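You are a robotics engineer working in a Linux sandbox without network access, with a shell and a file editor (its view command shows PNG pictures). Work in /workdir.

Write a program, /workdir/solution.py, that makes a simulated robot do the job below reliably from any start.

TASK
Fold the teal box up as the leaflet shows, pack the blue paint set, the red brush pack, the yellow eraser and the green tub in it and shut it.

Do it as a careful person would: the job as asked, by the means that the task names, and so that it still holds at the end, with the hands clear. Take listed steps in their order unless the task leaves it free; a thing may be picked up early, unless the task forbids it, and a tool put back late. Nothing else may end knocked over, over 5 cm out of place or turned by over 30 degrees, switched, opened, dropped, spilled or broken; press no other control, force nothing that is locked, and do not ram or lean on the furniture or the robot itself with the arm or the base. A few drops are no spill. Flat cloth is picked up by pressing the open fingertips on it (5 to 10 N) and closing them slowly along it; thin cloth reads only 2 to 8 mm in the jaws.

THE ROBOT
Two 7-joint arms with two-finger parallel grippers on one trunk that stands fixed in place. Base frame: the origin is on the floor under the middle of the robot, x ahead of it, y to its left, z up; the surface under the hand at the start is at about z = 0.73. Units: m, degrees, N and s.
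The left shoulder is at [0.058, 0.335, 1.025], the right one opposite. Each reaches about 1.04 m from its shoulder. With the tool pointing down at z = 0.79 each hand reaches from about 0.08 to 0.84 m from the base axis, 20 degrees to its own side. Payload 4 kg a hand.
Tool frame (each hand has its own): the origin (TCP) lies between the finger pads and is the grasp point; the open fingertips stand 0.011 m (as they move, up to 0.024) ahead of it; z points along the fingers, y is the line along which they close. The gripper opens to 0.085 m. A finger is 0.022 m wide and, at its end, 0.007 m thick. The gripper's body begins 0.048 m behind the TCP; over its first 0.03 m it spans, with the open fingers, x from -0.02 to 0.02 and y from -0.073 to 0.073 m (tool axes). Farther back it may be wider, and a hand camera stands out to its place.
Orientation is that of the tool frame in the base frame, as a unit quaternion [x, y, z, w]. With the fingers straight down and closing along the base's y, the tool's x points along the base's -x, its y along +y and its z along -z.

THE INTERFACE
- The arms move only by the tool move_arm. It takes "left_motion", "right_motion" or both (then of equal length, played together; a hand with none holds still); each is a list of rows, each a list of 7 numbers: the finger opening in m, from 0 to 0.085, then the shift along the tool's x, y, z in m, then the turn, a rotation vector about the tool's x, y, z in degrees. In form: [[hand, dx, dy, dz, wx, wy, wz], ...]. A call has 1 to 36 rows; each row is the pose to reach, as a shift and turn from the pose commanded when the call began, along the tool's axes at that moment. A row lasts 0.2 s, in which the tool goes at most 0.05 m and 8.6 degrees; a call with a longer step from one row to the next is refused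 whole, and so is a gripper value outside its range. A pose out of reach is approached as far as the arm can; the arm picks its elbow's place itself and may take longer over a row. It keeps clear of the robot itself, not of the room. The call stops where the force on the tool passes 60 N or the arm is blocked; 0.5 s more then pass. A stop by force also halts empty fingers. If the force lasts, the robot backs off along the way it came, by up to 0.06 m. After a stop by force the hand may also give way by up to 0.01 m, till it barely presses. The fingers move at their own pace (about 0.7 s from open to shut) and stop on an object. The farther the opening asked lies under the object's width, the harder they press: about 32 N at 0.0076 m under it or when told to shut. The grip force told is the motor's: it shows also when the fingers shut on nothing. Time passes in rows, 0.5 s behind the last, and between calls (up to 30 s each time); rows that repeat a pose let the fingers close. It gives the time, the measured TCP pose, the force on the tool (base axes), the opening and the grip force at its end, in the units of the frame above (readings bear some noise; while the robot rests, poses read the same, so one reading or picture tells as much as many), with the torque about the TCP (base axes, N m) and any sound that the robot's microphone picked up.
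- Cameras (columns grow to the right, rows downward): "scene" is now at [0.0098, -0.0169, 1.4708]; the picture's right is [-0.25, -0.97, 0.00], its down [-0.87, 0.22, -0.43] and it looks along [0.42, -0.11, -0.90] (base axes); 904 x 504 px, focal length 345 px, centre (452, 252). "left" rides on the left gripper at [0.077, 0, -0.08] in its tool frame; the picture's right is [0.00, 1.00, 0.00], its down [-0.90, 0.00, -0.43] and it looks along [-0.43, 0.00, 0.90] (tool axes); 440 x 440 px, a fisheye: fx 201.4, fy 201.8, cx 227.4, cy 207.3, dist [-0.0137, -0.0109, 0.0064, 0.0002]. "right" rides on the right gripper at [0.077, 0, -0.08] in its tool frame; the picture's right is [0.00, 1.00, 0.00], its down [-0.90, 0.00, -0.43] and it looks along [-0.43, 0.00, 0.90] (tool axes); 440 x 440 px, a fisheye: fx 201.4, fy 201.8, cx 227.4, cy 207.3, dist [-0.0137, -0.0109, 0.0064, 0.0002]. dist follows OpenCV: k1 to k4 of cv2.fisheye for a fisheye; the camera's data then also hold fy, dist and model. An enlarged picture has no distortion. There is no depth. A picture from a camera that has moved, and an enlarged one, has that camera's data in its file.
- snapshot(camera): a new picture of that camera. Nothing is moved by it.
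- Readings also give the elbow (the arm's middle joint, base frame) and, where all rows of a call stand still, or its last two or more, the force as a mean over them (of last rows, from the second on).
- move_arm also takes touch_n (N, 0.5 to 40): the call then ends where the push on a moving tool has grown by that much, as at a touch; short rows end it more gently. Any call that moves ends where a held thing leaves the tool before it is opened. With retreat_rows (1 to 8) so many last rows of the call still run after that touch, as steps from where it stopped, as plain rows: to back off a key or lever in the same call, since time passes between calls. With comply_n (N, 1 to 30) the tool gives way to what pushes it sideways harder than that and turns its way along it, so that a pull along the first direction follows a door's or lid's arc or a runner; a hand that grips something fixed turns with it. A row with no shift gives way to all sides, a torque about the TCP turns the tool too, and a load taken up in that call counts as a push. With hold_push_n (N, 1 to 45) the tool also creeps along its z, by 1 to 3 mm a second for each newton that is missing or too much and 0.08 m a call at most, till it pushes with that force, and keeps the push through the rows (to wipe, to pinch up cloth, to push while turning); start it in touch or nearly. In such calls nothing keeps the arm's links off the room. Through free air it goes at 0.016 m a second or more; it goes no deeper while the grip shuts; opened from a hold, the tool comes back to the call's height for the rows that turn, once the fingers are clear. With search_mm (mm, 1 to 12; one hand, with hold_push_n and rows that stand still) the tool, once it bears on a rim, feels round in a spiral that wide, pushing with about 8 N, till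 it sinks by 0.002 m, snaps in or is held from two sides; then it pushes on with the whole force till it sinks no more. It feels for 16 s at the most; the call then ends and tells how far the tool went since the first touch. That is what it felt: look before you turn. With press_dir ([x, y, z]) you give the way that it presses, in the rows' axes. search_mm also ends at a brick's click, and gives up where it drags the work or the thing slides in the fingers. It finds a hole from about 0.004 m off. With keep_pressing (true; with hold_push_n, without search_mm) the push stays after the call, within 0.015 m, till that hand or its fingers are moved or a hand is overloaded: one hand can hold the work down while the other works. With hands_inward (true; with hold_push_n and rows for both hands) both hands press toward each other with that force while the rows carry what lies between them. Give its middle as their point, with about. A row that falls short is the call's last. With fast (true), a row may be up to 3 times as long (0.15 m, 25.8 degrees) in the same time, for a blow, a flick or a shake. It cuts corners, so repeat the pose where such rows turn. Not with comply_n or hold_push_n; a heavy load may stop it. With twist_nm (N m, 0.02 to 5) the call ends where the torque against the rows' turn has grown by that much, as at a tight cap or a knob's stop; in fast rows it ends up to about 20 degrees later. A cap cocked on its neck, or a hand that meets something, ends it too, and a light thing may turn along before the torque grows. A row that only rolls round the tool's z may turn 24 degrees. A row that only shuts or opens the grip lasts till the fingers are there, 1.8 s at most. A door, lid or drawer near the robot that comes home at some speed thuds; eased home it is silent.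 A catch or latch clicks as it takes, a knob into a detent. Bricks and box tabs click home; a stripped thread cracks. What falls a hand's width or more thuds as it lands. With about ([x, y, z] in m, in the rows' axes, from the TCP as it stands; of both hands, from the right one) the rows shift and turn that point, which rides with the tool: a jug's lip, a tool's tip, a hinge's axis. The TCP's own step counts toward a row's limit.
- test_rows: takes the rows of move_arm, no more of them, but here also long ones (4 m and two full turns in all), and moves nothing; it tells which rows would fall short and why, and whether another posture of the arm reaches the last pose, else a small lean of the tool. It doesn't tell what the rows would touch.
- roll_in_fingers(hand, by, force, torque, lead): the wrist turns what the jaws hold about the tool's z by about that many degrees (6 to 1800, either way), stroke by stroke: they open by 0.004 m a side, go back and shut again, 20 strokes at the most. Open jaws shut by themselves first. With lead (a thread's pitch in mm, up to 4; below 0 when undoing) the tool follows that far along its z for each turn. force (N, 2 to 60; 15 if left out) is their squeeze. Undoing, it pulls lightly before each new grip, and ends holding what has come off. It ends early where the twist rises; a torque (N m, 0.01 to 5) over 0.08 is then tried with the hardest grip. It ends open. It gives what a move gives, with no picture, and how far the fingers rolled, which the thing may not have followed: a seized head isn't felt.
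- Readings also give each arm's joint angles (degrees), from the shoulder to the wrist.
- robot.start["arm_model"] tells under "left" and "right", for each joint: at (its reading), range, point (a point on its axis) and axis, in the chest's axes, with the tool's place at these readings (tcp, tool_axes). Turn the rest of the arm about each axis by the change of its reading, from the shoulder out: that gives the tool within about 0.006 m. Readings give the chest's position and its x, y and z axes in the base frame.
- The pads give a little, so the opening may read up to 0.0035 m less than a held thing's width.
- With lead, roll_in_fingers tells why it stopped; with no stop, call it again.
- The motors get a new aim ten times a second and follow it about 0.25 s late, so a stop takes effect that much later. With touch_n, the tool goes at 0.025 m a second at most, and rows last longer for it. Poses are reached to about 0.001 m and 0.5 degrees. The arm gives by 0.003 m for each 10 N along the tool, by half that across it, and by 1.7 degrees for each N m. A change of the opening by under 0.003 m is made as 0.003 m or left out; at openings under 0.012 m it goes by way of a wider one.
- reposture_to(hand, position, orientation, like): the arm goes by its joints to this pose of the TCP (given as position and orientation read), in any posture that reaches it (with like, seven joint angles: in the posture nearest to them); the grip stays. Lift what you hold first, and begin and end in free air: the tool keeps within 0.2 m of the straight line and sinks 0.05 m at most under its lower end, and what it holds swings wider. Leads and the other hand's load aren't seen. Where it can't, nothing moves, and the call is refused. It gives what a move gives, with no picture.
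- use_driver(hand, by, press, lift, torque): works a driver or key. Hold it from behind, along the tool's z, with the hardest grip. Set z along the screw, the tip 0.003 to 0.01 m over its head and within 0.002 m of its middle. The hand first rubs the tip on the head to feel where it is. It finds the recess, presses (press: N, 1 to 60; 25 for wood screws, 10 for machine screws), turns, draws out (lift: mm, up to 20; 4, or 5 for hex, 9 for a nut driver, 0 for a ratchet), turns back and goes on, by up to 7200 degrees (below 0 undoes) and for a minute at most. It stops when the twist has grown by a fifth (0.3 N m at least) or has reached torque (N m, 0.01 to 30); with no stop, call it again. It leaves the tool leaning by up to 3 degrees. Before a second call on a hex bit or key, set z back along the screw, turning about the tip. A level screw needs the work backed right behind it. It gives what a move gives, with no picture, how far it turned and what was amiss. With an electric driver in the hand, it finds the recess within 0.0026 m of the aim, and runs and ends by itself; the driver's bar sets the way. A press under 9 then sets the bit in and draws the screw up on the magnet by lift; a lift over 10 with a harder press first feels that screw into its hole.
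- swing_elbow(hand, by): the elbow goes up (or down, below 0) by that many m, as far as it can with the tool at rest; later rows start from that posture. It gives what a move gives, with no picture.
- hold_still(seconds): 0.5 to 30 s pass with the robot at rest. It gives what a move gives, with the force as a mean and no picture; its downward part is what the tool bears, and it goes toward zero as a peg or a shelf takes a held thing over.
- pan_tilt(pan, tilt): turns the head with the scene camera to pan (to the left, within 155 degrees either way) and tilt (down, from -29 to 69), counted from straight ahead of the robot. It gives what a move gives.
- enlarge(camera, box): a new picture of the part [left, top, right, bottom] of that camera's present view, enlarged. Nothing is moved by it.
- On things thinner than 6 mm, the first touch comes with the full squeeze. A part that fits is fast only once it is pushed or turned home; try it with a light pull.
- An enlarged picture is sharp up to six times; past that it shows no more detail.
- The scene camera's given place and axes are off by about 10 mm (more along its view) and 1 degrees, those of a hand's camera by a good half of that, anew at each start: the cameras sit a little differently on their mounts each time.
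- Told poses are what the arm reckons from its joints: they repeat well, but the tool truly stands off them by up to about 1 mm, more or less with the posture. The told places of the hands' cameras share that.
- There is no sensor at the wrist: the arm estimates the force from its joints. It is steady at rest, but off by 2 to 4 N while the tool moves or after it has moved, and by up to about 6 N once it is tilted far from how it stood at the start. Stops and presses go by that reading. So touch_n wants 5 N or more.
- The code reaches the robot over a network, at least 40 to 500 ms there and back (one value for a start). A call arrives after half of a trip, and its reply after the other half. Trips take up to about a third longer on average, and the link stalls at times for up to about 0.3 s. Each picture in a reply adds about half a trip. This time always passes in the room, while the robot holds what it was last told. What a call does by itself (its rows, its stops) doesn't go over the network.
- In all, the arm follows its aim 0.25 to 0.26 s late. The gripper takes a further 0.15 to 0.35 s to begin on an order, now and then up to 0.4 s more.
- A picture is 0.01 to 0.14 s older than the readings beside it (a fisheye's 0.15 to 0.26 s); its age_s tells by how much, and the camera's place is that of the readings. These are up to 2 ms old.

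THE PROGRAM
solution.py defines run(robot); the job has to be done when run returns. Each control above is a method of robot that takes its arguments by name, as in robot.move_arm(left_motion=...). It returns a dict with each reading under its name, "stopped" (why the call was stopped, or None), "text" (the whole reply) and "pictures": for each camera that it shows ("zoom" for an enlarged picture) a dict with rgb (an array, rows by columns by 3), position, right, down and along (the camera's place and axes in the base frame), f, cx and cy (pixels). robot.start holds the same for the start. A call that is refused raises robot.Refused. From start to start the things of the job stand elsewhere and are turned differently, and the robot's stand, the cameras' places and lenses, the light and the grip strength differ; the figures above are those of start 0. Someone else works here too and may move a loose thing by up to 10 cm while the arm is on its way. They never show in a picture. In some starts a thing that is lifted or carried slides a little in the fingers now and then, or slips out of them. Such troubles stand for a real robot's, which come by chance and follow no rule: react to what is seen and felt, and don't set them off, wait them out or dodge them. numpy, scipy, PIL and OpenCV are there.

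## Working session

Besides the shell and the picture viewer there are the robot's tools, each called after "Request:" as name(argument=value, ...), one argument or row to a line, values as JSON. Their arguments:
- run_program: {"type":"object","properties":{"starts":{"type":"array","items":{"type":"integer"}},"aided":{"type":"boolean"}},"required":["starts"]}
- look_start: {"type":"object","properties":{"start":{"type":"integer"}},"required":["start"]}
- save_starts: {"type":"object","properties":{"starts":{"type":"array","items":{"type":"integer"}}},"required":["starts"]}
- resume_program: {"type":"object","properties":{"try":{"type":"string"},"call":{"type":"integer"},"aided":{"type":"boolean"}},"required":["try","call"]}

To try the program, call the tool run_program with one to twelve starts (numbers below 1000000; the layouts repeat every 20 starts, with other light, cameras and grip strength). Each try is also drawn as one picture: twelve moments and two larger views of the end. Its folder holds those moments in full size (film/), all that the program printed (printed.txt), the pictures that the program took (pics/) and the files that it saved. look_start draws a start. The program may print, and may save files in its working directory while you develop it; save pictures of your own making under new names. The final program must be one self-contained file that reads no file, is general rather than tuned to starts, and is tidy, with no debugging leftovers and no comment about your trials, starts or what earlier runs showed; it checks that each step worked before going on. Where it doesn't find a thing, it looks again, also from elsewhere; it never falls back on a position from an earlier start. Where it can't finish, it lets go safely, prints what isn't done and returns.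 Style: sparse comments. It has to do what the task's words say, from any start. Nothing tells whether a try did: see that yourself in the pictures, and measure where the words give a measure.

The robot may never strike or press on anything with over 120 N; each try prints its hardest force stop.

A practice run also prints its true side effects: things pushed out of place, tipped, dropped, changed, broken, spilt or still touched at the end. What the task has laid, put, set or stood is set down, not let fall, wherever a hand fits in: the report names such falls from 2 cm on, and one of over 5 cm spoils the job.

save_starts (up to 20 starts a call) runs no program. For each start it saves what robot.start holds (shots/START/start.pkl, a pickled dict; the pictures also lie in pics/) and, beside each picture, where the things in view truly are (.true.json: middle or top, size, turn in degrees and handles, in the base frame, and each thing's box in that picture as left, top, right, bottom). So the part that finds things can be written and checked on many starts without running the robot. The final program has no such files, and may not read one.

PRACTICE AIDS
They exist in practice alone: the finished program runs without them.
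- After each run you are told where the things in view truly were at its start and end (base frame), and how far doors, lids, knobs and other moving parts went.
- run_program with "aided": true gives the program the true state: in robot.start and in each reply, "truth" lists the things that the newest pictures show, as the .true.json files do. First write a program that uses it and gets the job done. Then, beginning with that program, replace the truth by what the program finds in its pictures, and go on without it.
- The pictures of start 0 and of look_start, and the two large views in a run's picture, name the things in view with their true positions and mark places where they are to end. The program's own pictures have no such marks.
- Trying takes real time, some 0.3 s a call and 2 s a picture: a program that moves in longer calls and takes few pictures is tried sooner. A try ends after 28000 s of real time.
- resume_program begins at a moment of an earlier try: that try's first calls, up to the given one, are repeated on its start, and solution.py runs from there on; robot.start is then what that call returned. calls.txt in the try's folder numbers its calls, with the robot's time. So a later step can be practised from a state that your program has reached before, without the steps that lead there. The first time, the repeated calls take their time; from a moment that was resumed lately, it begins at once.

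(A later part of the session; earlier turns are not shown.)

```bash
cd /workdir; cat src/d_job.py
```

```text
CAM = {'left': 90, 'right': -90}
OTHER = {'left': 'right', 'right': 'left'}
SIDE = {'left': -1, 'right': 1}
SWIVEL = {'left': 12, 'right': 20}
BACK = np.array([0, -86.6, 1.3])
LID_FOR_WING = {-1: (39, 12), 1: (43, 14)}
ASIDE = {'left': Pose([0.43, 0.24, 1.04], stance(0), 0.0), 'right': Pose([0.43, -0.42, 1.04], stance(-90), 0.0)}


def strip(wall, top, inner, r=50.2):
    """(Y, Z) of the point r along the inner wall, for these folds of the front strip."""
    p, t = np.array([86.6, 1.3]), 0
    for length, a in ((51.2, wall), (6.7, top), (r, inner)):
        t += a
        p = p + length * np.array([cosd(t), sind(t)])
    return p


def strip_face(wall, top, inner, r):
    t = wall + top + inner
    return strip(wall, top, inner, r) + 1.3 * np.array([sind(t), -cosd(t)])


def ray(t):
    """The direction of a panel behind the floor that is folded up by t in all."""
    return np.array([0, -cosd(t), sind(t)])


def lid_point(back, lid, s):
    return BACK + ray(back) * 51.2 + ray(back + lid) * s


def axes(y, z):
    return np.column_stack([np.cross(y, z), y, z])


class Pad:
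    """Poses for the outer finger's pad, d beyond a crease and z above the table."""

    def __init__(self, box, crease, out, cam):
        self.box, self.crease, self.out, self.R = box, np.array(crease, float), out, stance(cam)
        self.side = np.sign(self.R[:, 1] @ out)

    def __call__(self, d, z, lean=12):
        R = turn(np.cross(EZ, self.out), lean) @ self.R
        return self.box.tip(self.crease + self.out * d + EZ * z, R, 0.03, [0, self.side * 15, 0])

    def angle(self, pose):
        p = self.box.local(pose.p + pose.R @ [0, self.side * pose.w / 2, tip_ahead(pose.w)]) - self.crease
        return np.degrees(np.arctan2(p[2] - 1.3, p @ self.out)) - 2


def pads(box, x, z, y=0, lean=12, cams=(-90, -90)):
    return {h: Pad(box, (0, y, 0), SIDE[h] * EX, cam)(x, z, lean) for h, cam in zip(HANDS, cams)}


def on_flap(box, back, lid, flap, w=0.0):
    t = back + lid + flap
    return box.tip(lid_point(back, lid, 163) + ray(t) * 21, axes(-ray(t + 90), -ray(t))).moved(w=w)


def on_wing(box, back, lid, s, a, tilt=25, w=0.0):
    up, inside = ray(back + lid), ray(back + lid + 90)
    out, normal = s * EX * cosd(a) + inside * sind(a), inside * cosd(a) - s * EX * sind(a)
    z = -(up * cosd(tilt) + out * sind(tilt))
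    return box.tip(lid_point(back, lid, 140.3) + s * 77.5 * EX + out * 43 + z * 21, axes(-normal, z)).moved(w=w)


def strain(h, pose):
    """By how many mm the wrist is out of easy reach or roll, or the left one too near the right upper arm."""
    wrist = pose.backed(0.31).p
    arm = wrist - SHOULDER[h]
    reach, roll = np.linalg.norm(arm), np.arctan2(*pose.R[1::-1, 0]) - np.arctan2(*arm[1::-1])
    over = max(0, reach - 0.695, 0.275 - reach) + 0.1 * max(0, abs(roll) - 3)
    if h == 'left':
        over += max(0, 0.155 - np.linalg.norm(wrist[:2] - [0.11, -0.31])) + max(0, 0.15 - wrist[0])
    return over * 1000


def grip_strain(box, grip):
    """The strain of taking the blank by its sides, for which the arms cross."""
    poses, arms = pads(box, 142, 25, *grip), []
    for h, q in poses.items():
        joints = SHOULDER[h], elbow(h, q, {**SWIVEL, 'right': 35}[h]), q.backed(0.31).p, q.backed(0.1).p
        arms.append(np.linspace(joints[:-1], joints[1:], 12).reshape(-1, 3))
    gap = np.linalg.norm(arms[0][:, None] - arms[1], axis=2).min() * 1000
    return sum(strain(h, q) for h, q in poses.items()) + max(0, 120 - gap)


RIM = np.vstack([p.points[::4] for p in PANELS.values()])
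WALL_TOPS = np.array([(x, y, 52) for t in range(-80, 81, 4) for x, y in ((t, 80), (t, 87), (-81, t), (81, t), (t, -83))
                      if y > -83 or abs(x) > 26])
ELBOW_ROOM = np.vstack([RIM, [(170, y, 0) for y in (-60, -30, 0)], [(150, y, 0) for y in (-115, 115)], [(0, 213, 0)]])


def workplace(table):
    """Where the blank has room all round, its floor is on the table and both hands reach their work."""
    def cost(box):
        overhang = table.edge + 0.03 - box.world([(-81.5, -86, 0), (-81.5, 86, 0)])[:, 0].min()
        folded_arm = 0.38 - np.linalg.norm((box.o - SHOULDER['right'])[:2])
        return (2 * max(0, 15 - table.room(box.world(ELBOW_ROOM)).min()) + 1000 * max(0, overhang)
                + sum(strain('right', q) for q in [on_flap(box, 0, 20, 0).backed(0.05)]
                      + [on_wing(box, *lid, s, 0) for s, lid in LID_FOR_WING.items()])
                + sum(strain('left', box.tip(*q)) for q in (([0, 50, 45], stance(0)), ([121, 118, 14], stance(0, 18, 90))))
                + 500 * max(0, folded_arm) + grip_strain(box, (35, 12))
                + 40 * np.linalg.norm(box.o[:2] - [0.45, -0.19]) + 0.1 * abs(box.yaw))

    return min((Frame([x, y, table.z], yaw) for x in np.arange(0.38, 0.53, 0.01) for y in np.arange(-0.27, -0.11, 0.015)
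                for yaw in range(-12, 13, 3)), key=cost)


def route(table, start, goal, grip):
    """The blank's poses on the way that keeps it clearest of the other things."""
    def way(via, n):
        return [a.toward(b, (i + 1) / n) for a, b in ((start, via), (via, goal)) for i in range(n)]

    def cost(via):
        return (sum(max(0, 15 - table.room(at.world(RIM)).min()) for at in way(via, 4)) + 3 * grip_strain(via, grip)
                + 50 * np.linalg.norm(via.o - middle.o) + 0.05 * abs(via.yaw - middle.yaw))

    middle, shifts = start.toward(goal, 0.5), np.arange(-0.06, 0.061, 0.02)
    return way(min((Frame(middle.o + [x, y, 0], start.toward(goal, t).yaw)
                    for x in shifts for y in shifts for t in (0, 0.5, 1)), key=cost), 10)


class Job:
    def __init__(self, robot):
        self.robot, self.g, self.eyes = robot, Rig(robot), Eyes(robot)
        self.box, self.table, self.fold = None, None, dict(FLAT)
        self.unpacked, self.taken_at, self.jammed = list(GOODS), None, False

    def look(self, *names):
        """Finds the box anew and measures the folds named; tells whether the box is still where it was."""
        before, self.box = self.box, self.eyes.find_box(self.box, self.fold, names)
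        return self.box.near(before, 8, 4)

    def hand_view(self, h):
        return self.eyes.view(h, self.g.measured(h).R)

    def park(self, *hands):
        paths = {}
        for h in hands or HANDS:
            c = self.g.cmd[h]
            paths[h] = [c.moved(EZ * max(0, self.box.o[2] + 0.11 - c.p[2])),
                        self.box.tip([0, END[h] * 170, 110], stance(CAM[h]), c.w)]
        self.g.go(**paths)
        self.g.sync(*paths)
        for h in paths:
            self.g.set_elbow(h, SWIVEL[h])

    def hold(self, h, x, y, lean=20, force=18, brace=(0, 0, 0)):
        """Holds the box down by its floor, braced against a push to come; the arm's give keeps up the force."""
        g = self.g
        at = lambda z: self.box.tip([x, y, CARD + 11 * sind(lean) + z], stance(CAM[h], lean, CAM[h]), 0.05)
        for _ in range(3):
            g.move(h, at(75))
            if self.look():
                break
        g.move(h, at(7))
        g.sync(h)
        idle = g.force(h)[2]
        g.move(h, at(-8), step=0.005)
        more = np.clip((force / max(g.force(h)[2] - idle, 4) - 1) * max(g.lag(h)[2], 4), -3, 16)
        g.move(h, [at(-8 - more), at(-8 - more).moved(self.box.R @ brace / 1000)], step=0.005)
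        if g.lag(h)[2] < 3:
            raise Failed('holding the box down')
        self.look()

    def aside(self):
        for h in HANDS:
            self.g.move(h, ASIDE[h])
            self.g.set_elbow(h, SWIVEL[h])
            if np.linalg.norm(self.g.measured(h).p - ASIDE[h].p) > 0.02:
                self.g.reposture(h, ASIDE[h], SWIVEL[h])

    def let_go(self):
        """Sets down what the left hand carries, frees both hands and takes them aside."""
        g = self.g
        g.sync()
        self.put_back()
        for h in HANDS:
            q = g.cmd[h].moved(w=g.measured(h).w + 0.012)
            high = q.backed(0.05).p
            g.move(h, [q, q, q, q.backed(0.05), Pose([*high[:2], max(high[2], 0.97)], q.R, q.w)], step=0.02)
        self.aside()

    def feel_table(self, box):
        g = self.g
        g.go(right=[box.tip([0, 0, 200], stance(-90)), box.tip([0, 0, 35], stance(-90))])
        if g.go(right=box.tip([0, 0, -30], stance(-90)), step=0.003, touch_n=8):
            raise Failed('feeling the table')
        z = g.measured('right').p[2] - tip_ahead(0) - CARD / 1000
        g.go(right=g.cmd['right'].moved(EZ * 0.2))
        return z

    def survey(self):
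        """Finds the blank, feels the table's height and calibrates the cameras on the blank."""
        g = self.g
        g.go(**{h: Pose([0.46, y, 1.04], g.cmd[h].R, 0.0) for h, y in zip(HANDS, (0.22, -0.3))})
        for h in HANDS:
            g.reposture(h, ASIDE[h], SWIVEL[h])
        self.robot.pan_tilt(pan=-10, tilt=60)
        z = self.feel_table(self.eyes.find_blank(0.73))
        for _ in range(3):
            g.go(**ASIDE)
            box = self.eyes.find_blank(z)
            views = [('scene', self.eyes.zoom(box.world([0, -70, 0]), 400))]
            for h, stands in (('right', ((-10, -40, -220), (-100, -20, -150), (-100, -20, 20), (-10, -60, -60), (80, -20, -60))),
                              ('left', ((0, -40, 90), (-90, -20, 110)))):
                for cam, x, y in stands:
                    place = [np.clip(box.o[0] + x / 1000, 0.39, 0.52), box.o[1] + y / 1000, z + 0.22]
                    g.move(h, Pose(place, stance(cam), 0.0))
                    views.append((h, self.hand_view(h)))
                g.move(h, ASIDE[h])
            self.box = self.eyes.calibrate(box, views[::-1])
            if self.box:
                self.table = Table(self.eyes.view('scene'), z)
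                return
        raise Failed('measuring the blank')

    def shove(self, side, y, by, w):
        """Pushes the blank by its near or its far edge with the right hand's fingers, w apart."""
        g, edge = self.g, 133 if y > -142 else 120
        at = lambda d, z: self.box.tip([side * (edge + d), y, z], stance(0, 20, 90 + 90 * side), w, [-side * 11, 0, 0])
        g.go(right=[at(-70, 130), at(12, 25)])
        g.sync('right')
        g.go(right=[at(12, -1), at(-by, -1), at(10 - by, 25)], step=0.007)
        g.go(right=at(-edge, 130))

    def carry(self, way, grip):
        """Squeezes the flat blank between one pad of each hand and slides it along way."""
        g, box = self.g, self.box
        if g.both([pads(box, 142, 25, *grip)]):
            g.sync()
            g.both([pads(box, 141, -2.2, *grip)], step=0.01)
            g.both([pads(box, 127, -2.2, *grip), pads(box, 124.5, 6, *grip)], step=0.004)
            lag = {h: g.lag(h) @ box.R for h in HANDS}
            # The pads skim the table, and hop over its front edge.
            skim = lambda h, q: q.moved(EZ * (1.3 - lag[h][2] + 3 * (abs(q.p[0] - self.table.edge) < 0.025)) / 1000)
            if lag['right'][0] - lag['left'][0] > 5 and g.both(
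                    [{h: skim(h, q) for h, q in pads(at, 124.5, 0, *grip).items()} for at in way], step=0.008, deg=2):
                self.box = way[-1]
        shifted = lambda h, *mm: g.cmd[h].moved(self.box.R @ mm / 1000)
        g.go(**{h: shifted(h, s * 17.5, 0, 0) for h, s in SIDE.items()}, step=0.006)
        g.go(left=[shifted('left', 0, 50, 15), shifted('left', 30, 130, 90)], right=shifted('right', 0, 0, 30))

    def place_blank(self):
        goal = workplace(self.table)
        for tries in range(8):
            self.aside()
            self.look()
            if self.box.near(goal, *((10, 3) if tries < 5 else (30, 8))):
                return
            pinched = lambda y: max(0, 12 - self.table.room(self.box.world([(150, y, 0)]))[0])
            grip = min(product((0, 35, -35, 70, -70), (12, 8)), key=lambda k: (
                grip_strain(self.box, k) + grip_strain(goal, k) + pinched(k[0]) + abs(k[0]) / 50 - k[1] / 4))
            cramped, strained = goal.o[0] - self.box.o[0], grip_strain(self.box, grip) > 8
            if cramped > (0.02 if strained else 0.06):
                self.shove(-1, -70, 45, 0.075)
            elif strained and self.box.yaw > goal.yaw and self.table.room(self.box.world([(145, -235, 0)]))[0] > 35:
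                self.shove(1, -235, np.clip(5 * (self.box.yaw - goal.yaw), 50, 100), 0.0)
            else:
                self.g.go(right=self.box.tip([60, -40, 130], stance(-90), 0.03))
                self.g.set_elbow('right', 40)
                self.g.both([pads(self.box, 142, 50, *grip)])
                if self.look():
                    self.carry(route(self.table, self.box, goal, grip), grip)
        raise Failed('laying the blank straight')

    def crease(self, name, bend, top, most, want, least, *also):
        """Bends a panel to top, and farther each time till it springs back to no less than want."""
        for _ in range(4):
            before = self.fold[name]
            if before >= want:
                break
            bend(top)
            self.look(*also, name)
            if before >= least and top == most:
                break
            if self.fold[name] > 55:
                top = min(top + (want + 2 - self.fold[name]) / 0.7, most)
        if self.fold[name] < least:
            raise Failed('folding the ' + name.rstrip('+-'))

    def crack(self, h, crease, out, cam, length):
        """Starts a flat panel up by its edge, pushing hard enough along it that the pad can't slip."""
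        g = self.g
        for r in length - np.array([14, 16, 18]):
            pad = Pad(self.box, crease, out, cam)
            g.move(h, pad(length + 9, 25))
            g.sync(h)
            g.move(h, [pad(length + 8, -2.2), pad(length - 7, -2.2)], step=0.006)
            g.move(h, [pad(r * cosd(a), 2 + r * sind(a)) for a in np.linspace(0, 62, 5)], step=0.003)
            lifted = g.lag(h) @ self.box.R @ out > 1.5
            if lifted:
                g.wait(3)
            g.move(h, [pad(length + 9, 35), pad(length + 9, 25)], step=0.015)
            g.sync(h)
            self.look()
            if lifted:
                return

    def bend_side(self, h, name, top):
        g, s = self.g, SIDE[h]
        where = [s * 81.5, END[h] * 35, 0], s * EX, CAM[h]
        g.move(h, Pad(self.box, *where)(60, 90))
        self.hold(OTHER[h], 6 - s * 26, -END[h] * 14, force=30, brace=(s * 4 - 2, 0, 0))
        if self.fold[name] < 9:
            self.crack(h, *where, 51.2)
            self.look(name)
            if self.fold[name] < 9:
                return self.park()
        pad = Pad(self.box, *where)
        edge = lambda a: pad(51.2 * cosd(a) - 7, 1 + 46 * (sind(a) - sind(12)))
        face = lambda a: pad(40 * cosd(a), 1.3 + 40 * sind(a), 15)
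        g.move(h, pad(60, 30))
        if self.fold[name] < 55:
            g.move(h, [pad(59, 1), pad(45, 1)], step=0.007)
            g.move(h, [edge(a) for a in (24, 36, 48, 60)], step=0.005)
        aim = top + 6
        g.move(h, [face(a) for a in np.linspace(80, aim, 6)], step=0.008)
< truncated lines 324-456 >
...bend_top(r) for r in (9, 11, 13)):
            raise Failed("folding the front wall's top")
        for _ in range(4):
            self.roll_front()
            if self.front_stands() and self.seat_front() and self.front_stands():
                self.fold.update(front=90, top=90, inner=90)
                self.park()
                return
        raise Failed('locking the front wall')

    def lid_folds(self):
        return np.array([self.fold[n] for n in ('back', 'lid', 'flap')])

    def pinch(self, pose):
        """Shuts the right hand's fingers; tells whether there is card between them."""
        self.g.go(right=pose.moved(w=0.0))
        return 0.0012 < self.g.measured('right').w < 0.008

    def lift_lid(self):
        """Bends the lid up from the table, so that fingers fit round its flap."""
        g, pad = self.g, Pad(self.box, BACK * EY, -EY, 0)
        arc = lambda a: pad(51 + 199 * cosd(a), 51.2 * sind(min(0.4 * a, 5)) + 199 * sind(a))
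        g.go(right=[pad(266, 100), pad(266, 25)])
        g.sync('right')
        g.go(right=[pad(265, -2.2), pad(251, -2.2)], step=0.006)
        g.go(right=[arc(a) for a in range(5, 56, 5)], step=0.012)
        g.wait(2)
        g.go(right=[arc(a) for a in (48, 40, 32, 25)] + [pad(267, 95), pad(287, 150)], step=0.012)

    def swing_back(self):
        g, start = self.g, self.lid_folds()
        q = on_flap(self.box, *start, 0.07)
        g.go(right=q.backed(0.05))
        g.sync('right')
        g.go(right=q, step=0.015)
        if self.pinch(q):
            g.go(right=[on_flap(self.box, a, 18, -a / 10) for a in np.linspace(start[0] + 10, 98, 10)], step=0.015)
            g.wait(2)
            g.go(right=[on_flap(self.box, a, 12, 0) for a in (85, 72, 60, 50, 42)], step=0.02)
            q = on_flap(self.box, 42, 12, 0, 0.085)
        g.go(right=[q, q, q.backed(0.06)])

    def raise_back(self):
        ears = ('back ear-', 'back ear+')
        if self.fold['back'] < 10:
            self.look(*ears)
            if min(self.fold[n] for n in ears) < 80:
                self.fold_ear_pair('right', ears)
        self.hold('left', 0, 28, 25, 20)
        for _ in range(5):
            if self.fold['back'] + self.fold['lid'] < 15:
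                self.lift_lid()
            else:
                self.swing_back()
            self.look('back', 'lid', 'flap')
            if self.fold['back'] > 25:
                return
        raise Failed('raising the back wall')

    def bend_wing(self, name, top):
        g, s, start, rest = self.g, 1 if '+' in name else -1, self.fold[name], self.lid_folds()[:2]
        rest += np.clip(LID_FOR_WING[s] - rest, -4, 4) * (start < 35)
        up, w = self.box.R @ ray(sum(rest)), 0.085 if start < 35 else 0.045
        q = on_wing(self.box, *rest, s, start, w=w)
        g.go(right=[on_wing(self.box, *rest, s, start, 3).moved(up * 0.085, w), q.moved(up * 0.025), q], step=0.025)
        if self.pinch(q):
            g.go(right=[on_wing(self.box, *LID_FOR_WING[s], s, a) for a in np.linspace(start, top, 17)], deg=6)
            g.wait(12)
            g.go(right=[on_wing(self.box, *LID_FOR_WING[s], s, a) for a in np.linspace(top, 88, 6)])
            q = on_wing(self.box, *LID_FOR_WING[s], s, 88, w=0.035)
        g.go(right=[q, q, q.backed(0.03), q.moved(up * 0.11)], step=0.02)
        g.go(right=on_flap(self.box, 42, 12, 0, 0.085).backed(0.06))
        self.look('back', 'lid', name)

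    def bend_flap(self, top):
        g, start = self.g, self.lid_folds()
        q = on_flap(self.box, *start, 0.085 if start[2] < 35 else 0.045)
        g.go(right=[q.backed(0.06), q], step=0.02)
        if self.pinch(q):
            g.go(right=[on_flap(self.box, *start + ([11, 0, top] - start) * t) for t in np.linspace(0, 1, 15)], deg=5)
            g.wait(8)
            g.go(right=[on_flap(self.box, 11 + 29 * t, 0, top + (85 - top) * t) for t in np.linspace(0, 1, 6)])
            q = on_flap(self.box, 40, 0, 85, 0.04)
        g.go(right=[q, q, q.backed(0.07)], step=0.02)
        g.go(right=self.box.tip([0, -330, 300], stance(0), 0.04))
        self.look('back', 'lid', 'flap')

    def fold_lid(self):
        for name in ('wing-', 'wing+'):
            self.crease(name, lambda top: self.bend_wing(name, top), 153, 165, 84, 78)
        self.crease('flap', self.bend_flap, 126, 145, 62, 58)
        self.park('left')

    def clash(self, q):
        """By how many mm the fingers, slightly open at q, overlap the box's walls."""
        x, y, z = ((self.box.world(WALL_TOPS) - q.p) @ q.R).T * 1000
        return max(0, np.min([18 - abs(x), q.w * 500 + 25 - abs(y), 24 - z], 0).max())

    def grips(self, good, seen):
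        """The poses that take and set down a good: upright, or leaning along it where the reach asks for that."""
        w, z = (seen.size[1] - 4) / 1000, max(6, seen.size[2] - 22)
        upright = good.round and seen.size == good.size
        options = []
        for cam, due, lean in product(range(0, 360, 30 if upright else 180), {good.heading, -good.heading}, (0, -14, 14)):
            q = seen.at.tip([0, 0, z], stance(cam, lean, cam), w)
            p = self.box.tip([*good.place, z + CARD], stance(due, lean, due), w)
            heading, outboard = wrap(seen.at.yaw + cam), max(q.backed(0.31).p[1] + 0.05, q.p[1] + 0.1 * q.R[1, 0])
            roll = abs(heading - due - self.box.yaw)
            options.append((sum(strain('left', pose.moved(EZ * 0.09)) for pose in (q, p)) + abs(lean) * 0.3
                            + 3 * max(0, abs(heading) - 125, roll - 125) + 0.02 * roll + 3 * (due > 0)
                            + 500 * max(0, outboard - 0.42) + 5 * self.clash(q), q, p))
        return min(options, key=lambda o: o[0])[1:]

    def stand_by(self):
        c = self.g.cmd['left']
        self.g.go(left=[c.moved(EZ * max(0, self.box.o[2] + 0.11 - c.p[2])), self.box.tip([0, 170, 110], stance(0), c.w)])
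        self.g.sync('left')
        self.g.set_elbow('left', SWIVEL['left'])

    def locate(self, good):
        """Looks for a good with the scene camera, then with the left hand's from several places."""
        z = self.box.o[2]
        for centre in ([0.53, 0.2, z], self.box.o):
            seen = self.eyes.find_good(good, self.eyes.zoom(np.array(centre), 430), z)
            if seen:
                return seen
        for x, y in (self.box.o[:2] + [0, 0.08], (0.5, 0.12), (0.45, 0.28), (0.62, 0.2)):
            self.g.swing('left', Pose([x, y, z + 0.2], stance(0), 0.08), 3)
            seen = self.eyes.find_good(good, self.hand_view('left'), z)
            if seen:
                return seen
        return None

    def inspect(self, good, seen):
        """Looks at a good from right above it, and again where it isn't as expected."""
        sights = []
        for _ in range(3):
            q = self.grips(good, seen)[0]
            self.g.swing('left', q.moved(EZ * 0.09, q.w + 0.022), 3 if q.p[1] > 0.1 else SWIVEL['left'])
            before, seen = seen, self.eyes.find_good(good, self.hand_view('left'), self.box.o[2], q.p)
            if not seen:
                return None
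            if good.round and seen.size == good.size:
                seen.at = Frame(seen.at.o, before.at.yaw)
            if seen.at.near(before.at, 8, 8, 180):
                return seen
            sights.append(seen)
        return min(sights, key=lambda seen: seen.misfit)

    def clear_wall(self):
        """Gets a fallen good away from the front wall: the box pushes off one outside, and is tipped for one inside."""
        g = self.g

        def at(y=0, z=0, tilt=0, w=0.0):
            R = turn(EX, tilt)
            return self.box.tip(BACK + R @ ([-15, 83 + y, 34 + z] - BACK), R @ stance(0), w)

        rest = g.cmd['right']
        g.go(left=[g.cmd['left'].moved(EZ * 0.05), ASIDE['left']])
        self.look()
        g.go(right=[at(z=160, w=0.036), at(z=40, w=0.036)])
        g.go(right=at(w=0.036), step=0.012)
        g.go(right=at())
        if 0.005 < g.measured('right').w < 0.013:
            g.go(right=[at(-20), at(38), at()], step=0.012)
            g.go(right=[at(tilt=48 - abs(a)) for a in range(-48, 49, 6)], step=0.012)
        g.go(right=[at(w=0.036)] * 3 + [at(z=160, w=0.036), rest])
        self.look()

    def holding(self):
        return self.g.measured('left').w > self.g.cmd['left'].w + 0.0015

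    def release(self, wider):
        q = self.g.cmd['left'].moved(w=self.g.cmd['left'].w + wider)
        self.g.go(left=[q] * 3 + [q.moved(EZ * 0.09)], step=0.02)
        self.taken_at = None

    def put_back(self):
        """Sets a good that is still in the fingers down where it was taken."""
        g, q = self.g, self.taken_at
        if q and self.holding():
            g.go(left=q.moved(EZ * 0.065), carrying=True)
            g.go(left=g.cmd['left'].moved(EZ * -0.1), touch_n=8, carrying=True)
            self.release(0.012)
        self.taken_at = None

    def pick(self, good, seen):
        g, q = self.g, self.grips(good, seen)[0]
        wide = q.w + (0.011 if self.box.near(seen.at, 170) else 0.023)
        if g.go(left=[q.moved(EZ * 0.05, wide), q.moved(w=wide)], step=0.015) and g.lag('left')[2] < 4:
            g.go(left=q)
            if self.holding():
                self.taken_at = q
                return True
        g.go(left=[q.moved(w=wide)] * 3 + [q.moved(EZ * 0.09, wide)])
        return False

    def put(self, good, seen):
        """Carries the held good squarely over the front wall and sets it down; tells whether it got there."""
        g = self.g
        self.look()
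        q, p = self.grips(good, seen)
        rise, high = EZ * max(0.01, self.box.o[2] + 0.066 - seen.at.o[2]), p.moved(EZ * 0.0634)
        ahead = self.box.R @ EY * np.clip(self.box.local(seen.at.o)[1] - good.place[1], 0, 150 - good.place[1]) / 1000
        if not g.go(left=[q.moved(rise), high.moved(ahead), high], carrying=True) or not self.holding():
            return False
        self.look()
        p = self.grips(good, seen)[1]
        g.go(left=p.moved(EZ * 0.0634))
        due = Frame(self.box.world([*good.place, 66]), self.box.yaw + good.heading)
        at = self.eyes.find_held(good, self.hand_view('left'), Seen(due, seen.size, 0))
        slid = due.local(at.o)[0]
        if abs(slid) > 5:
            p = p.moved(due.R[:, 0] * -slid / 1000)
        g.go(left=p.moved(EZ * 0.06), carrying=True)
        g.go(left=p, touch_n=8, carrying=True)
        if g.measured('left').p[2] > p.p[2] + 0.014:
            return False
        self.release(0.009)
        return True

    def in_place(self, good, seen):
        """Whether a good lies on the floor at its place, or behind that."""
        x, y, z = self.box.local(seen.at.o) - [*good.place, 0]
        askew = abs(wrap(seen.at.yaw - self.box.yaw - good.heading, 180)) * (not good.round)
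        return abs(x) < 12 and -42 < y < 10 and z < 8 and askew < 12

    def pack_good(self, good):
        """A good that slips is taken up and set down again, even where it fell into its place."""
        seen, fell, cleared = None, False, 0
        for _ in range(8):
            rough = seen or self.locate(good)
            if rough and not fell and self.in_place(good, rough):
                return
            seen, fell = rough and self.inspect(good, rough), False
            if not rough or self.box.near(rough.at, 150) and (not seen or self.clash(self.grips(good, seen)[0])):
                if cleared == 2:
                    break
                cleared += 1
                self.clear_wall()
            elif seen and self.pick(good, seen):
                fell = not self.put(good, seen)
                seen = not fell and self.eyes.find_good(good, self.hand_view('left'), self.box.o[2], self.g.cmd['left'].p)
                if seen:
                    continue
            self.put_back()
            self.stand_by()
            seen = None
        raise Failed('packing the ' + good.name)

    def pack(self):
        while self.unpacked:
            self.pack_good(self.unpacked[0])
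            self.unpacked.pop(0)
            self.stand_by()

    def ease_side(self, s):
        """Tilts a side of the filled box outward a little, so that the lid's wing can't land on its edge."""
        at = lambda z, w, tilt=0: self.box.tip([s * (81.5 + z * sind(tilt)), -5, z], stance(-90, tilt, 90 - 90 * s), w)
        self.g.go(left=[at(110, 0.03), at(36, 0.03)], step=0.02)
        self.g.go(left=at(36, 0.0))
        self.g.go(left=[at(36, 0.0, 3)] * 5 + [at(36, 0.03, 3)] * 4 + [at(110, 0.03)], step=0.02)

    def shut(self):
        self.look('side-', 'side+')
        for s, name in ((-1, 'side-'), (1, 'side+')):
            if self.jammed or self.fold[name] > 89.8:
                self.stand_by()
                self.ease_side(s)
                self.stand_by()
        self.look('back', 'lid', 'flap', 'wing-', 'wing+')
        g, box = self.g, self.box
        push = lambda p, lean: box.tip(p, stance(-90, lean, -90), 0, [-11, 0, 0])
        behind = lambda back, lid, s: lid_point(back, lid, s) - ray(back + lid + 90) * 1.3
        front = lambda y, z: box.tip([0, y, z], stance(90, 35, 90), 0.06, [-11, 0, 0])
        tuck = lambda y, z: box.tip([0, y, z], stance(0, 15, 90), 0.06, [0, -30, 0])
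        rising = np.linspace(np.minimum(self.lid_folds()[:2], (20, 24)), (35, 30), 5)
        under = [behind(b, a, 163) - EZ * 18 for b, a in rising]
        g.go(left=[front(110, 110), front(100, 38), front(88.5, 38)],
             right=[push([0, -330, 200], 0), push([0, -330, max(10, under[0][2] - 4)], 0)], step=0.02)
        g.go(right=[push(p, 0) for p in under], step=0.015)
        g.go(right=[push(behind(36, 28, 140), 35), push(behind(38, 26, 90), 52), push(behind(42, 22, 15), 52)],
             step=0.015, deg=5)
        g.go(right=[push(behind(b, 20, 8), lean) for b, lean in ((55, 42), (68, 32), (80, 22), (88, 15))]
             + [push(behind(88, 20, 8) + EY * 5, 15)], step=0.008)
        g.wait(4)
        g.go(right=[push(behind(91, a, s), lean)
                    for a, s, lean in ((25, 40, 15), (35, 45, 15), (45, 48, 15), (55, 55, 20), (66, 72, 30))], step=0.008)
        self.jammed = g.lag('right') @ box.R @ EY < -8
        if self.jammed:
            raise Failed('lowering the lid')
        g.go(left=[front(130, 60), tuck(170, 110), tuck(110, 135)])
        g.go(left=tuck(100, 97), step=0.008)
        g.go(right=[push([0, -70, 110], 30), push([0, -110, 70], 20), push([0, -105, 30], 20), push([0, -88.5, 30], 20)],
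             step=0.02)
        g.go(left=[tuck(y, z) for y, z in ((88, 88), (78, 78), (74, 70), (74, 59))], step=0.005)
        g.go(left=[tuck(y, z) for y, z in ((110, 59), (112, 45), (112, 34))], step=0.006)
        g.wait(3)
        g.go(left=[tuck(115, 100), tuck(220, 150)], right=[push([0, -120, 40], 20), push([0, -220, 150], 10)])
        g.wait(3)
        self.look('back', 'lid')
        if self.fold['back'] < 80 or self.fold['back'] + self.fold['lid'] < 174:
            raise Failed('shutting the lid')
```

```bash
cd /workdir; sed -n 318,460p src/d_job.py
```

```text
        g.move(h, pad(60, 30))
        if self.fold[name] < 55:
            g.move(h, [pad(59, 1), pad(45, 1)], step=0.007)
            g.move(h, [edge(a) for a in (24, 36, 48, 60)], step=0.005)
        aim = top + 6
        g.move(h, [face(a) for a in np.linspace(80, aim, 6)], step=0.008)
        for _ in range(3):
            short = top - pad.angle(g.measured(h))
            if short < 1.5:
                break
            aim = min(aim + 2.2 * short, top + 30)
            g.move(h, face(aim), step=0.005)
        for seconds in (1.5, 1.5, 2, 4.5):
            g.wait(seconds)
            creep = pad.angle(g.measured(h)) - max(top, 147)
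            if creep > 0.5:
                aim -= 1.5 * creep
                g.move(h, face(aim))
        g.move(h, [face(a) for a in np.linspace(aim, 80, 4)[1:]] + [pad(20, 80)], step=0.015)
        self.park()

    def fold_sides(self):
        """The sides must end nearly upright, or their ears stand in the way of the front wall's top."""
        for h, name, top in zip(HANDS, ('side-', 'side+'), (146, 144)):
            self.crease(name, lambda top: self.bend_side(h, name, top), top, 154, 85.3, 74)

    def bend_ear(self, h, s, top):
        g, e = self.g, END[h]

        def at(a, off=0, up=0):
            along, normal = np.array([-s * sind(a), e * cosd(a), 0]), np.array([s * cosd(a), e * sind(a), 0])
            half = 1.3 + abs(normal @ R[:, 0]) * 11 + abs(normal @ R[:, 1]) * 10
            return self.box.tip([s * 81.5, e * 83.3, 14 + up] + along * 44 + normal * (half + off), R)

        for lean in (0, 6, 12, 18):
            R = stance(0, lean, 90) if h == 'left' else stance(0, lean / 2, 0)
            if strain(h, at(-15, 16)) < 5:
                break
        g.move(h, [at(-15, 16, 70), at(-15, 16)])
        g.move(h, [at(a) for a in np.linspace(-10, top, 11)], step=0.015)
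        g.wait(7)
        g.move(h, [at(a) for a in np.linspace(top, 65, 5)] + [at(65, 0, 70)], step=0.02)
        g.move(h, self.box.tip([0, e * 190, 110], stance(0)))

    def fold_ear_pair(self, h, names):
        self.hold(OTHER[h], 0, *{'left': (-50, 25, 15), 'right': (28, 25, 15)}[h])
        for name in names:
            self.crease(name, lambda top: self.bend_ear(h, 1 if '+' in name else -1, top),
                        152 if h == 'left' else 158, 168, 80, 70, PANELS[name].parent)
        self.park()

    def straighten_sides(self):
        at = lambda x, z: pads(self.box, x, z, 30, cams=CAM.values())
        self.g.both([at(105, 80), at(105, 38)])
        self.g.both([at(78, 38)] * 3 + [at(105, 38), at(105, 80)], step=0.01)
        self.park()
        self.look('side-', 'side+')

    def fold_ears(self):
        self.fold_ear_pair('left', ('front ear-', 'front ear+'))
        self.fold_ear_pair('right', ('back ear-', 'back ear+'))
        self.look()
        self.straighten_sides()

    def raise_front(self):
        g = self.g
        pad = Pad(self.box, (0, 0, 0), EY, 0)
        g.go(left=pad(204, 90))
        if self.fold['front'] < 10:
            self.crack('left', (0, 141, 0), EY, 0, 53.7)
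        g.go(left=[pad(204, 25), pad(202, 2), pad(188, 2)], step=0.007)
        g.go(left=[pad(*strip(1.7 * u, 8 + u, 8 + u) - [6 - 0.3 * u, 12]) for u in (4, 8, 12, 16, 20)], step=0.007)
        g.go(left=[pad(*strip_face(a, b, b, 39), 15) for a, b in ((55, 22), (75, 20), (90, 22))], step=0.007)
        g.go(left=[pad(*strip_face(a, 5, b, 39), 15) for a, b in ((70, 35), (45, 25))] + [pad(175, 80), pad(230, 120)],
             step=0.015)
        g.sync('left')
        self.fold['inner'] = 30
        self.look('front')
        return self.fold['front'] > 28

    def bend_top(self, r):
        """Folds the wall's narrow top, which only gives to a push close to its own crease."""
        g, (wall, top, inner) = self.g, (self.fold[n] for n in ('front', 'top', 'inner'))
        edge = lambda p, lean=0: self.box.tip([0, *p], stance(90, lean, 90), 0.0, [-11, 0, 0])
        first, lean = strip_face(wall, top, inner, r), max(0, 101 - wall - top - inner)
        g.go(left=[edge(first + (40, 75), lean), edge(first + (16, 3), lean)])
        g.sync('left')
        g.go(left=[edge(strip_face(wall + (93 - wall) * t, top + 3 * t, inner + 5 * t, r), lean * (1 - t))
                   for t in np.linspace(0, 1, 6)], step=0.005)
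        g.go(left=[edge(p) for p in ((76, 61), (73, 56), (71, 51), (70, 46), (70, 31))], step=0.003)
        g.wait(6)
        height = 31 + g.lag('left')[2]
        g.go(left=[edge((68, 60)), edge((75, 90)), edge((120, 125))], step=0.015)
        if 48 < height < 57:
            self.fold['top'] = 50
            return True
        self.park('left')
        self.look('front')
        return False

    def roll_front(self):
        """One pad stands the wall up while the other sweeps the inner wall down, till its tabs catch in the slots."""
        g = self.g
        astride = lambda y, z, w, lean=0: self.box.tip([0, y, z], stance(0, lean, 90), w / 1000, [0, -w / 2, 0])
        g.go(left=[astride(205, 105, 50, 35), astride(205, 40, 50, 35)])
        g.sync('left')
        g.go(left=[astride(140, 40, 50, 35), astride(90, 44, 50, 35)], step=0.01)
        g.go(left=[astride(89, 42, 45, 24), astride(89, 40, 39, 12), astride(89, 38, 34)], step=0.008, deg=4)
        g.go(left=[astride(89, 22, 34), astride(89, 17, 29), astride(89, 17, 23), astride(89, 19, 17)], step=0.002)
        g.go(left=astride(89, 20, 0))
        g.wait(2)
        g.go(left=astride(89, -3, 0), step=0.005)
        g.wait(3)
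        g.go(left=[astride(93, 8, 24)] * 3 + [astride(93, 110, 24)], step=0.015)
        g.sync('left')

    def seat_front(self):
        """Presses the tabs home; tells whether the wall is down at its right height."""
        g = self.g
        over = lambda z: self.box.tip([0, 82, z], stance(90))
        g.go(left=[over(100), over(62)])
        g.sync('left')
        g.go(left=over(30), step=0.003)
        g.wait(4)
        height = 30 + g.lag('left')[2]
        g.go(left=over(110))
        return height < 55.5

    def front_stands(self):
        self.park('left')
        self.fold.update(top=80, inner=95)
        self.look('front')
        return self.fold['front'] > 75

    def fold_front(self):
        self.hold('right', 0, -26, 33, 30, (0, 3, 0))
        if self.fold['front'] < 28 and not any(self.raise_front() for _ in range(3)):
            raise Failed('raising the front wall')
        if self.fold['top'] < 30 and not any(self.bend_top(r) for r in (9, 11, 13)):
            raise Failed("folding the front wall's top")
        for _ in range(4):
            self.roll_front()
            if self.front_stands() and self.seat_front() and self.front_stands():
```

```bash
cd /workdir; cat src/a_core.py src/e_run.py; cat src/mk.py; cat lg.sh sum.sh fl.sh
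```

```text
"""Folds the teal box as its leaflet shows, packs the four goods and shuts it.

Box frame (mm): origin on the table under the middle of the floor, Y toward the front wall,
X along that wall and away from the robot.
"""
import re
from itertools import permutations, product

import cv2
import numpy as np
from scipy.ndimage import map_coordinates
from scipy.optimize import least_squares
from scipy.spatial.transform import Rotation as Rot

HANDS = ('left', 'right')
END = {'left': 1, 'right': -1}
SHOULDER = {h: np.array([0.058, 0.335 * END[h], 1.025]) for h in HANDS}
EX, EY, EZ = np.eye(3)


class Failed(Exception):
    pass


def sind(a):
    return np.sin(np.radians(a))


def cosd(a):
    return np.cos(np.radians(a))


def wrap(a, period=360):
    return (a + period / 2) % period - period / 2


def turn(axis, deg):
    return Rot.from_rotvec(np.asarray(axis) / np.linalg.norm(axis) * np.radians(deg)).as_matrix()


def tip_ahead(opening):
    s = (opening / 2 - 0.0055) / 0.0575
    return 0.011 + 0.0575 * (np.sqrt(1 - s * s) - 0.766)


def stance(cam, lean=0.0, toward=0.0):
    """Fingers down, the hand's camera at heading cam, the hand leaning toward heading toward."""
    x = turn(EZ, cam) @ EX
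    return turn(turn(EZ, toward) @ EY, lean) @ np.column_stack([x, np.cross(-EZ, x), -EZ])


class Pose:
    def __init__(self, p, R, w):
        self.p, self.R, self.w = np.array(p, float), R, w

    def moved(self, d=(0, 0, 0), w=None):
        return Pose(self.p + d, self.R, self.w if w is None else w)

    def backed(self, d, w=None):
        return self.moved(-self.R[:, 2] * d, w)

    def angle(self, other):
        return np.degrees(Rot.from_matrix(self.R.T @ other.R).magnitude())

    def toward(self, other, t):
        r = Rot.from_matrix(self.R.T @ other.R).as_rotvec()
        return Pose(self.p + (other.p - self.p) * t, self.R @ Rot.from_rotvec(r * t).as_matrix(), other.w)


class Frame:
    def __init__(self, o, yaw):
        self.o, self.yaw, self.R = np.array(o, float), yaw, turn(EZ, yaw)

    def world(self, mm):
        return self.o + np.asarray(mm, float) @ self.R.T / 1000

    def local(self, p):
        return (np.asarray(p) - self.o) @ self.R * 1000

    def toward(self, other, t):
        return Frame(self.o + (other.o - self.o) * t, self.yaw + wrap(other.yaw - self.yaw) * t)

    def near(self, other, mm, deg=180, period=360):
        return np.linalg.norm(self.local(other.o)[:2]) < mm and abs(wrap(self.yaw - other.yaw, period)) <= deg

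    def tip(self, mm, R, w=0.0, at=(0, 0, 0)):
        """The pose that brings at (mm, tool axes, from between the fingertips) to mm."""
        R = self.R @ R
        return Pose(self.world(mm) - R @ (np.array(at) / 1000 + EZ * tip_ahead(w)), R, w)


def elbow(h, pose, swivel):
    """Where the elbow is when it is swung swivel degrees outward from its highest place."""
    arm = pose.backed(0.31).p - SHOULDER[h]
    reach, out = np.linalg.norm(arm), np.cross(EZ, arm) / np.linalg.norm(arm[:2])
    along = min(0.421, (reach ** 2 + 0.421 ** 2 - 0.314 ** 2) / 2 / reach)
    side = np.cross(arm / reach, out) * cosd(swivel) + out * END[h] * sind(swivel)
    return SHOULDER[h] + arm / reach * along + side * np.sqrt(0.421 ** 2 - along ** 2)


class Rig:
    """Moves the hands through absolute poses."""

    def __init__(self, robot):
        self.robot, self.last = robot, robot.start
        self.cmd = {h: self.measured(h) for h in HANDS}

    def measured(self, h):
        r = self.last
        return Pose(r[h + '_position'], Rot.from_quat(r[h + '_orientation']).as_matrix(), r[h + '_grip_width'])

    def force(self, h):
        return np.array(self.last[h + '_wrist_force'])

    def lag(self, h):
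        """How far the hand is pushed off its commanded place, in mm."""
        return (self.measured(h).p - self.cmd[h].p) * 1000

    def sync(self, *hands):
        for h in hands or HANDS:
            self.cmd[h] = self.measured(h).moved(w=self.cmd[h].w)

    def wait(self, seconds):
        self.last = self.robot.hold_still(seconds=seconds)

    def rows(self, paths, step, deg):
        rows, at = {h: [] for h in paths}, self.cmd
        for i in range(max(map(len, paths.values()))):
            to = {h: p[min(i, len(p) - 1)] for h, p in paths.items()}
            n = max(max(np.linalg.norm(to[h].p - at[h].p) / step, at[h].angle(to[h]) / deg) for h in paths)
            n = max(1, int(np.ceil(n - 1e-6)))
            for h in paths:
                rows[h] += [at[h].toward(to[h], (j + 1) / n) for j in range(n)]
            at = to
        return rows

    def play(self, rows, options):
        motion = {}
        for h, poses in rows.items():
            c, self.cmd[h] = self.cmd[h], poses[-1]
            motion[h + '_motion'] = [[float(np.clip(q.w, 0, 0.085)), *map(float, c.R.T @ (q.p - c.p)),
                                      *map(float, Rot.from_matrix(c.R.T @ q.R).as_rotvec(degrees=True))] for q in poses]
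        self.last = self.robot.move_arm(**motion, **options)
        short = any(np.linalg.norm(self.lag(h)) > 8 + np.linalg.norm(self.force(h))
                    or self.measured(h).angle(self.cmd[h]) > 15 for h in rows)
        return self.last['stopped'] or short and 'out of reach'

    def go(self, left=None, right=None, step=0.03, deg=8.0, carrying=False, **options):
        """Returns False if the move was stopped or fell short."""
        paths = {h: p if isinstance(p, list) else [p] for h, p in zip(HANDS, (left, right)) if p is not None}
        for _ in range(40):
            rows, done = self.rows(paths, step, deg), 36
            why = self.play({h: r[:done] for h, r in rows.items()}, options)
            if why:
                row = re.search(r'row (\d+)', why)
                done = int(row.group(1)) - 1 if row else 0
                for h in paths:
                    self.cmd[h] = rows[h][min(done, len(rows[h]) - 1)]
                # A stop also takes the push off the hand that holds the box down.
                halted = HANDS if self.last['stopped'] else paths
                pressing = {h: [self.cmd[h]] for h in halted if h not in paths and self.lag(h)[2] > 3}
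                self.sync(*halted)
                if pressing and self.play(self.rows(pressing, 0.006, deg), {}):
                    self.sync()
                # Card that springs off a finger is told as a held thing leaving the tool.
                if carrying or 'left the tool' not in why:
                    return False
            paths = {h: r[done:] for h, r in rows.items()}
            if not any(paths.values()):
                return True
        return False

    def move(self, h, path, **options):
        return self.go(**{h: path}, **options)

    def both(self, pairs, **options):
        return self.go(**{h: [p[h] for p in pairs] for h in HANDS}, **options)

    def joints(self, h, pose, swivel, seed):
        model = self.robot.start['arm_model'][h]

        def misfit(q):
            R, t, places = np.eye(3), np.array(self.last['chest position']), []
            for point, axis, a in zip(np.array(model['point']), model['axis'], q - model['at']):
                places.append(R @ point + t)
                R = R @ turn(axis, a)
                t = places[-1] - R @ point
            twist = Rot.from_matrix(R @ np.transpose(model['tool_axes']) @ pose.R.T).as_rotvec()
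            return np.r_[R @ model['tcp'] + t - pose.p, 0.3 * twist, 0.1 * (places[3] - elbow(h, pose, swivel))]

        low, high = np.transpose(model['range'])
        return least_squares(misfit, np.clip(seed, low + 4, high - 4), bounds=(low + 3, high - 3)).x

    def reposture(self, h, pose, swivel, seed=(0, 40, 0, 90, 0, 60, 0)):
        like, quaternion = self.joints(h, pose, swivel, seed).tolist(), Rot.from_matrix(pose.R).as_quat().tolist()
        try:
            self.last = self.robot.reposture_to(hand=h, position=pose.p.tolist(), orientation=quaternion, like=like)
        except self.robot.Refused as trouble:
            print('Trouble:', trouble)
        self.sync(h)

    def swing(self, h, pose, swivel):
        """Goes a long way by the joints, so that the elbow stays off the room's wall and the wrist off its stops."""
        if np.linalg.norm(pose.p - self.cmd[h].p) > 0.06 or pose.angle(self.cmd[h]) > 30:
            self.reposture(h, pose, swivel)
        return self.move(h, pose)

    def set_elbow(self, h, swivel):
        """Swings the elbow back into place; over many moves it creeps toward the trunk and the other arm."""
        pose = self.measured(h)
        if np.linalg.norm(elbow(h, pose, swivel) - self.last[h + '_elbow']) > 0.055:
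            self.reposture(h, pose, swivel, self.last[h + '_joint angles'])


STEPS = (('find the blank', Job.survey), ('lay it straight', Job.place_blank), ('fold the sides up', Job.fold_sides),
         ('fold the ears in', Job.fold_ears), ('roll the front wall over', Job.fold_front),
         ('raise the back wall', Job.raise_back), ("fold the lid's wings and flap", Job.fold_lid),
         ('pack the goods', Job.pack), ('shut the box', Job.shut))


def attempt(job, step):
    """Tries a step up to three times, with the hands taken clear after each failure."""
    for _ in range(3):
        try:
            step(job)
            return True
        except (Failed, job.robot.Refused) as trouble:
            print('Trouble:', trouble)
        try:
            job.let_go()
        except job.robot.Refused as trouble:
            print('Trouble:', trouble)
    return False


def run(robot):
    job = Job(robot)
    for i, (_, step) in enumerate(STEPS):
        if not attempt(job, step):
            print('Not done:', '; '.join(name for name, _ in STEPS[i:]))
            return
    print('The box is folded, packed and shut.')
"""mk.py [truth|eyes|final] [run stage [last]] -> solution.py"""
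import sys, glob, pickle, base64, py_compile
mode = sys.argv[1]; rd = lambda n: open('/workdir/src/' + n + '.py').read()
parts = {'truth': ['a_core', 't_truth', 'd_job', 'z_dev'], 'eyes': ['a_core', 'b_model', 'c_view', 'c_eyes', 'd_job', 'e_run', 'z_dev'], 'final': ['a_core', 'b_model', 'c_view', 'c_eyes', 'd_job', 'e_run']}[mode]
s = ''.join(map(rd, parts))
if len(sys.argv) > 2:
    if sys.argv[2] != '-':
        d = sorted(glob.glob('/workdir/runs/%s*' % sys.argv[2]))[0]; b = open('%s/stage%s.pkl' % (d, sys.argv[3]), 'rb').read(); n = pickle.loads(b)['n']
        s += '\nSTAGE, FIRST, KEPT = %s, %d, %r\n' % (sys.argv[3], n, base64.b64encode(b).decode()); print('resume', d.split('/')[-1], 'call', n)
    if len(sys.argv) > 4: s += 'LAST = %s\n' % sys.argv[4]
open('/workdir/solution.py', 'w').write(s); py_compile.compile('/workdir/solution.py', doraise=True); print(len(s.split('\n')), 'lines')
#!/bin/bash
# lg.sh run from to : condensed log between calls
awk -v a=${2:-0} -v b=${3:-9999} '$1 ~ /^[0-9]+$/ {n=$1} n>=a && n<=b' runs/$1/log.txt | grep -v ' snap$\| enla$\| t[0-9]*$' | sed 's/STOP row.*held thing left.*/LEFT/' | cut -c1-${4:-150}
#!/bin/bash
# sum.sh RUNPREFIX : troubles and end state of each start of a run
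for d in /workdir/runs/$1*; do echo "== $(basename $d) $(grep '^END 30' $d/log.txt)"
grep -a '!! hard\|SHORT\|Trouble\|MOVED\|GAVE\|Traceback\|clear_wall:.*w9\|FELL\|put:.*held thing\|ERR\|ELBOW\|J7=\|None' $d/log.txt | sed 's/STOP row.*held thing left.*/LEFT/' | cut -c1-${2:-130} | head -${3:-10}
awk '$1 ~ /^[0-9]+$/ {split($2,a,":"); c[a[1]]++} END {printf "   calls:"; for (k in c) if (k ~ /shove|carry|crack|bend_|raise_front|roll_front|lift_lid|swing|pick|shut/) printf " %s %d", k, c[k]; print ""}' $d/log.txt; done
#!/bin/bash
# fl.sh RUN : the front wall's log, condensed
awk '/== stage 4/{p=1} /== stage 5/{p=0} p' runs/$1/log.txt | grep -a 'bend_top\|roll_front\|seat\|saw\|PRINT' | grep -v ' t[0-9]*$' | sed 's/ t[0-9]* / /; s/^ *[0-9]* //; s/ELBOW[0-9.]* //; s/L-\?[0-9]*(/(/; s/R[0-9]*(.*w5[0-9.]* g[0-9]*//; s/roll_front/r/' | cut -c1-100
```

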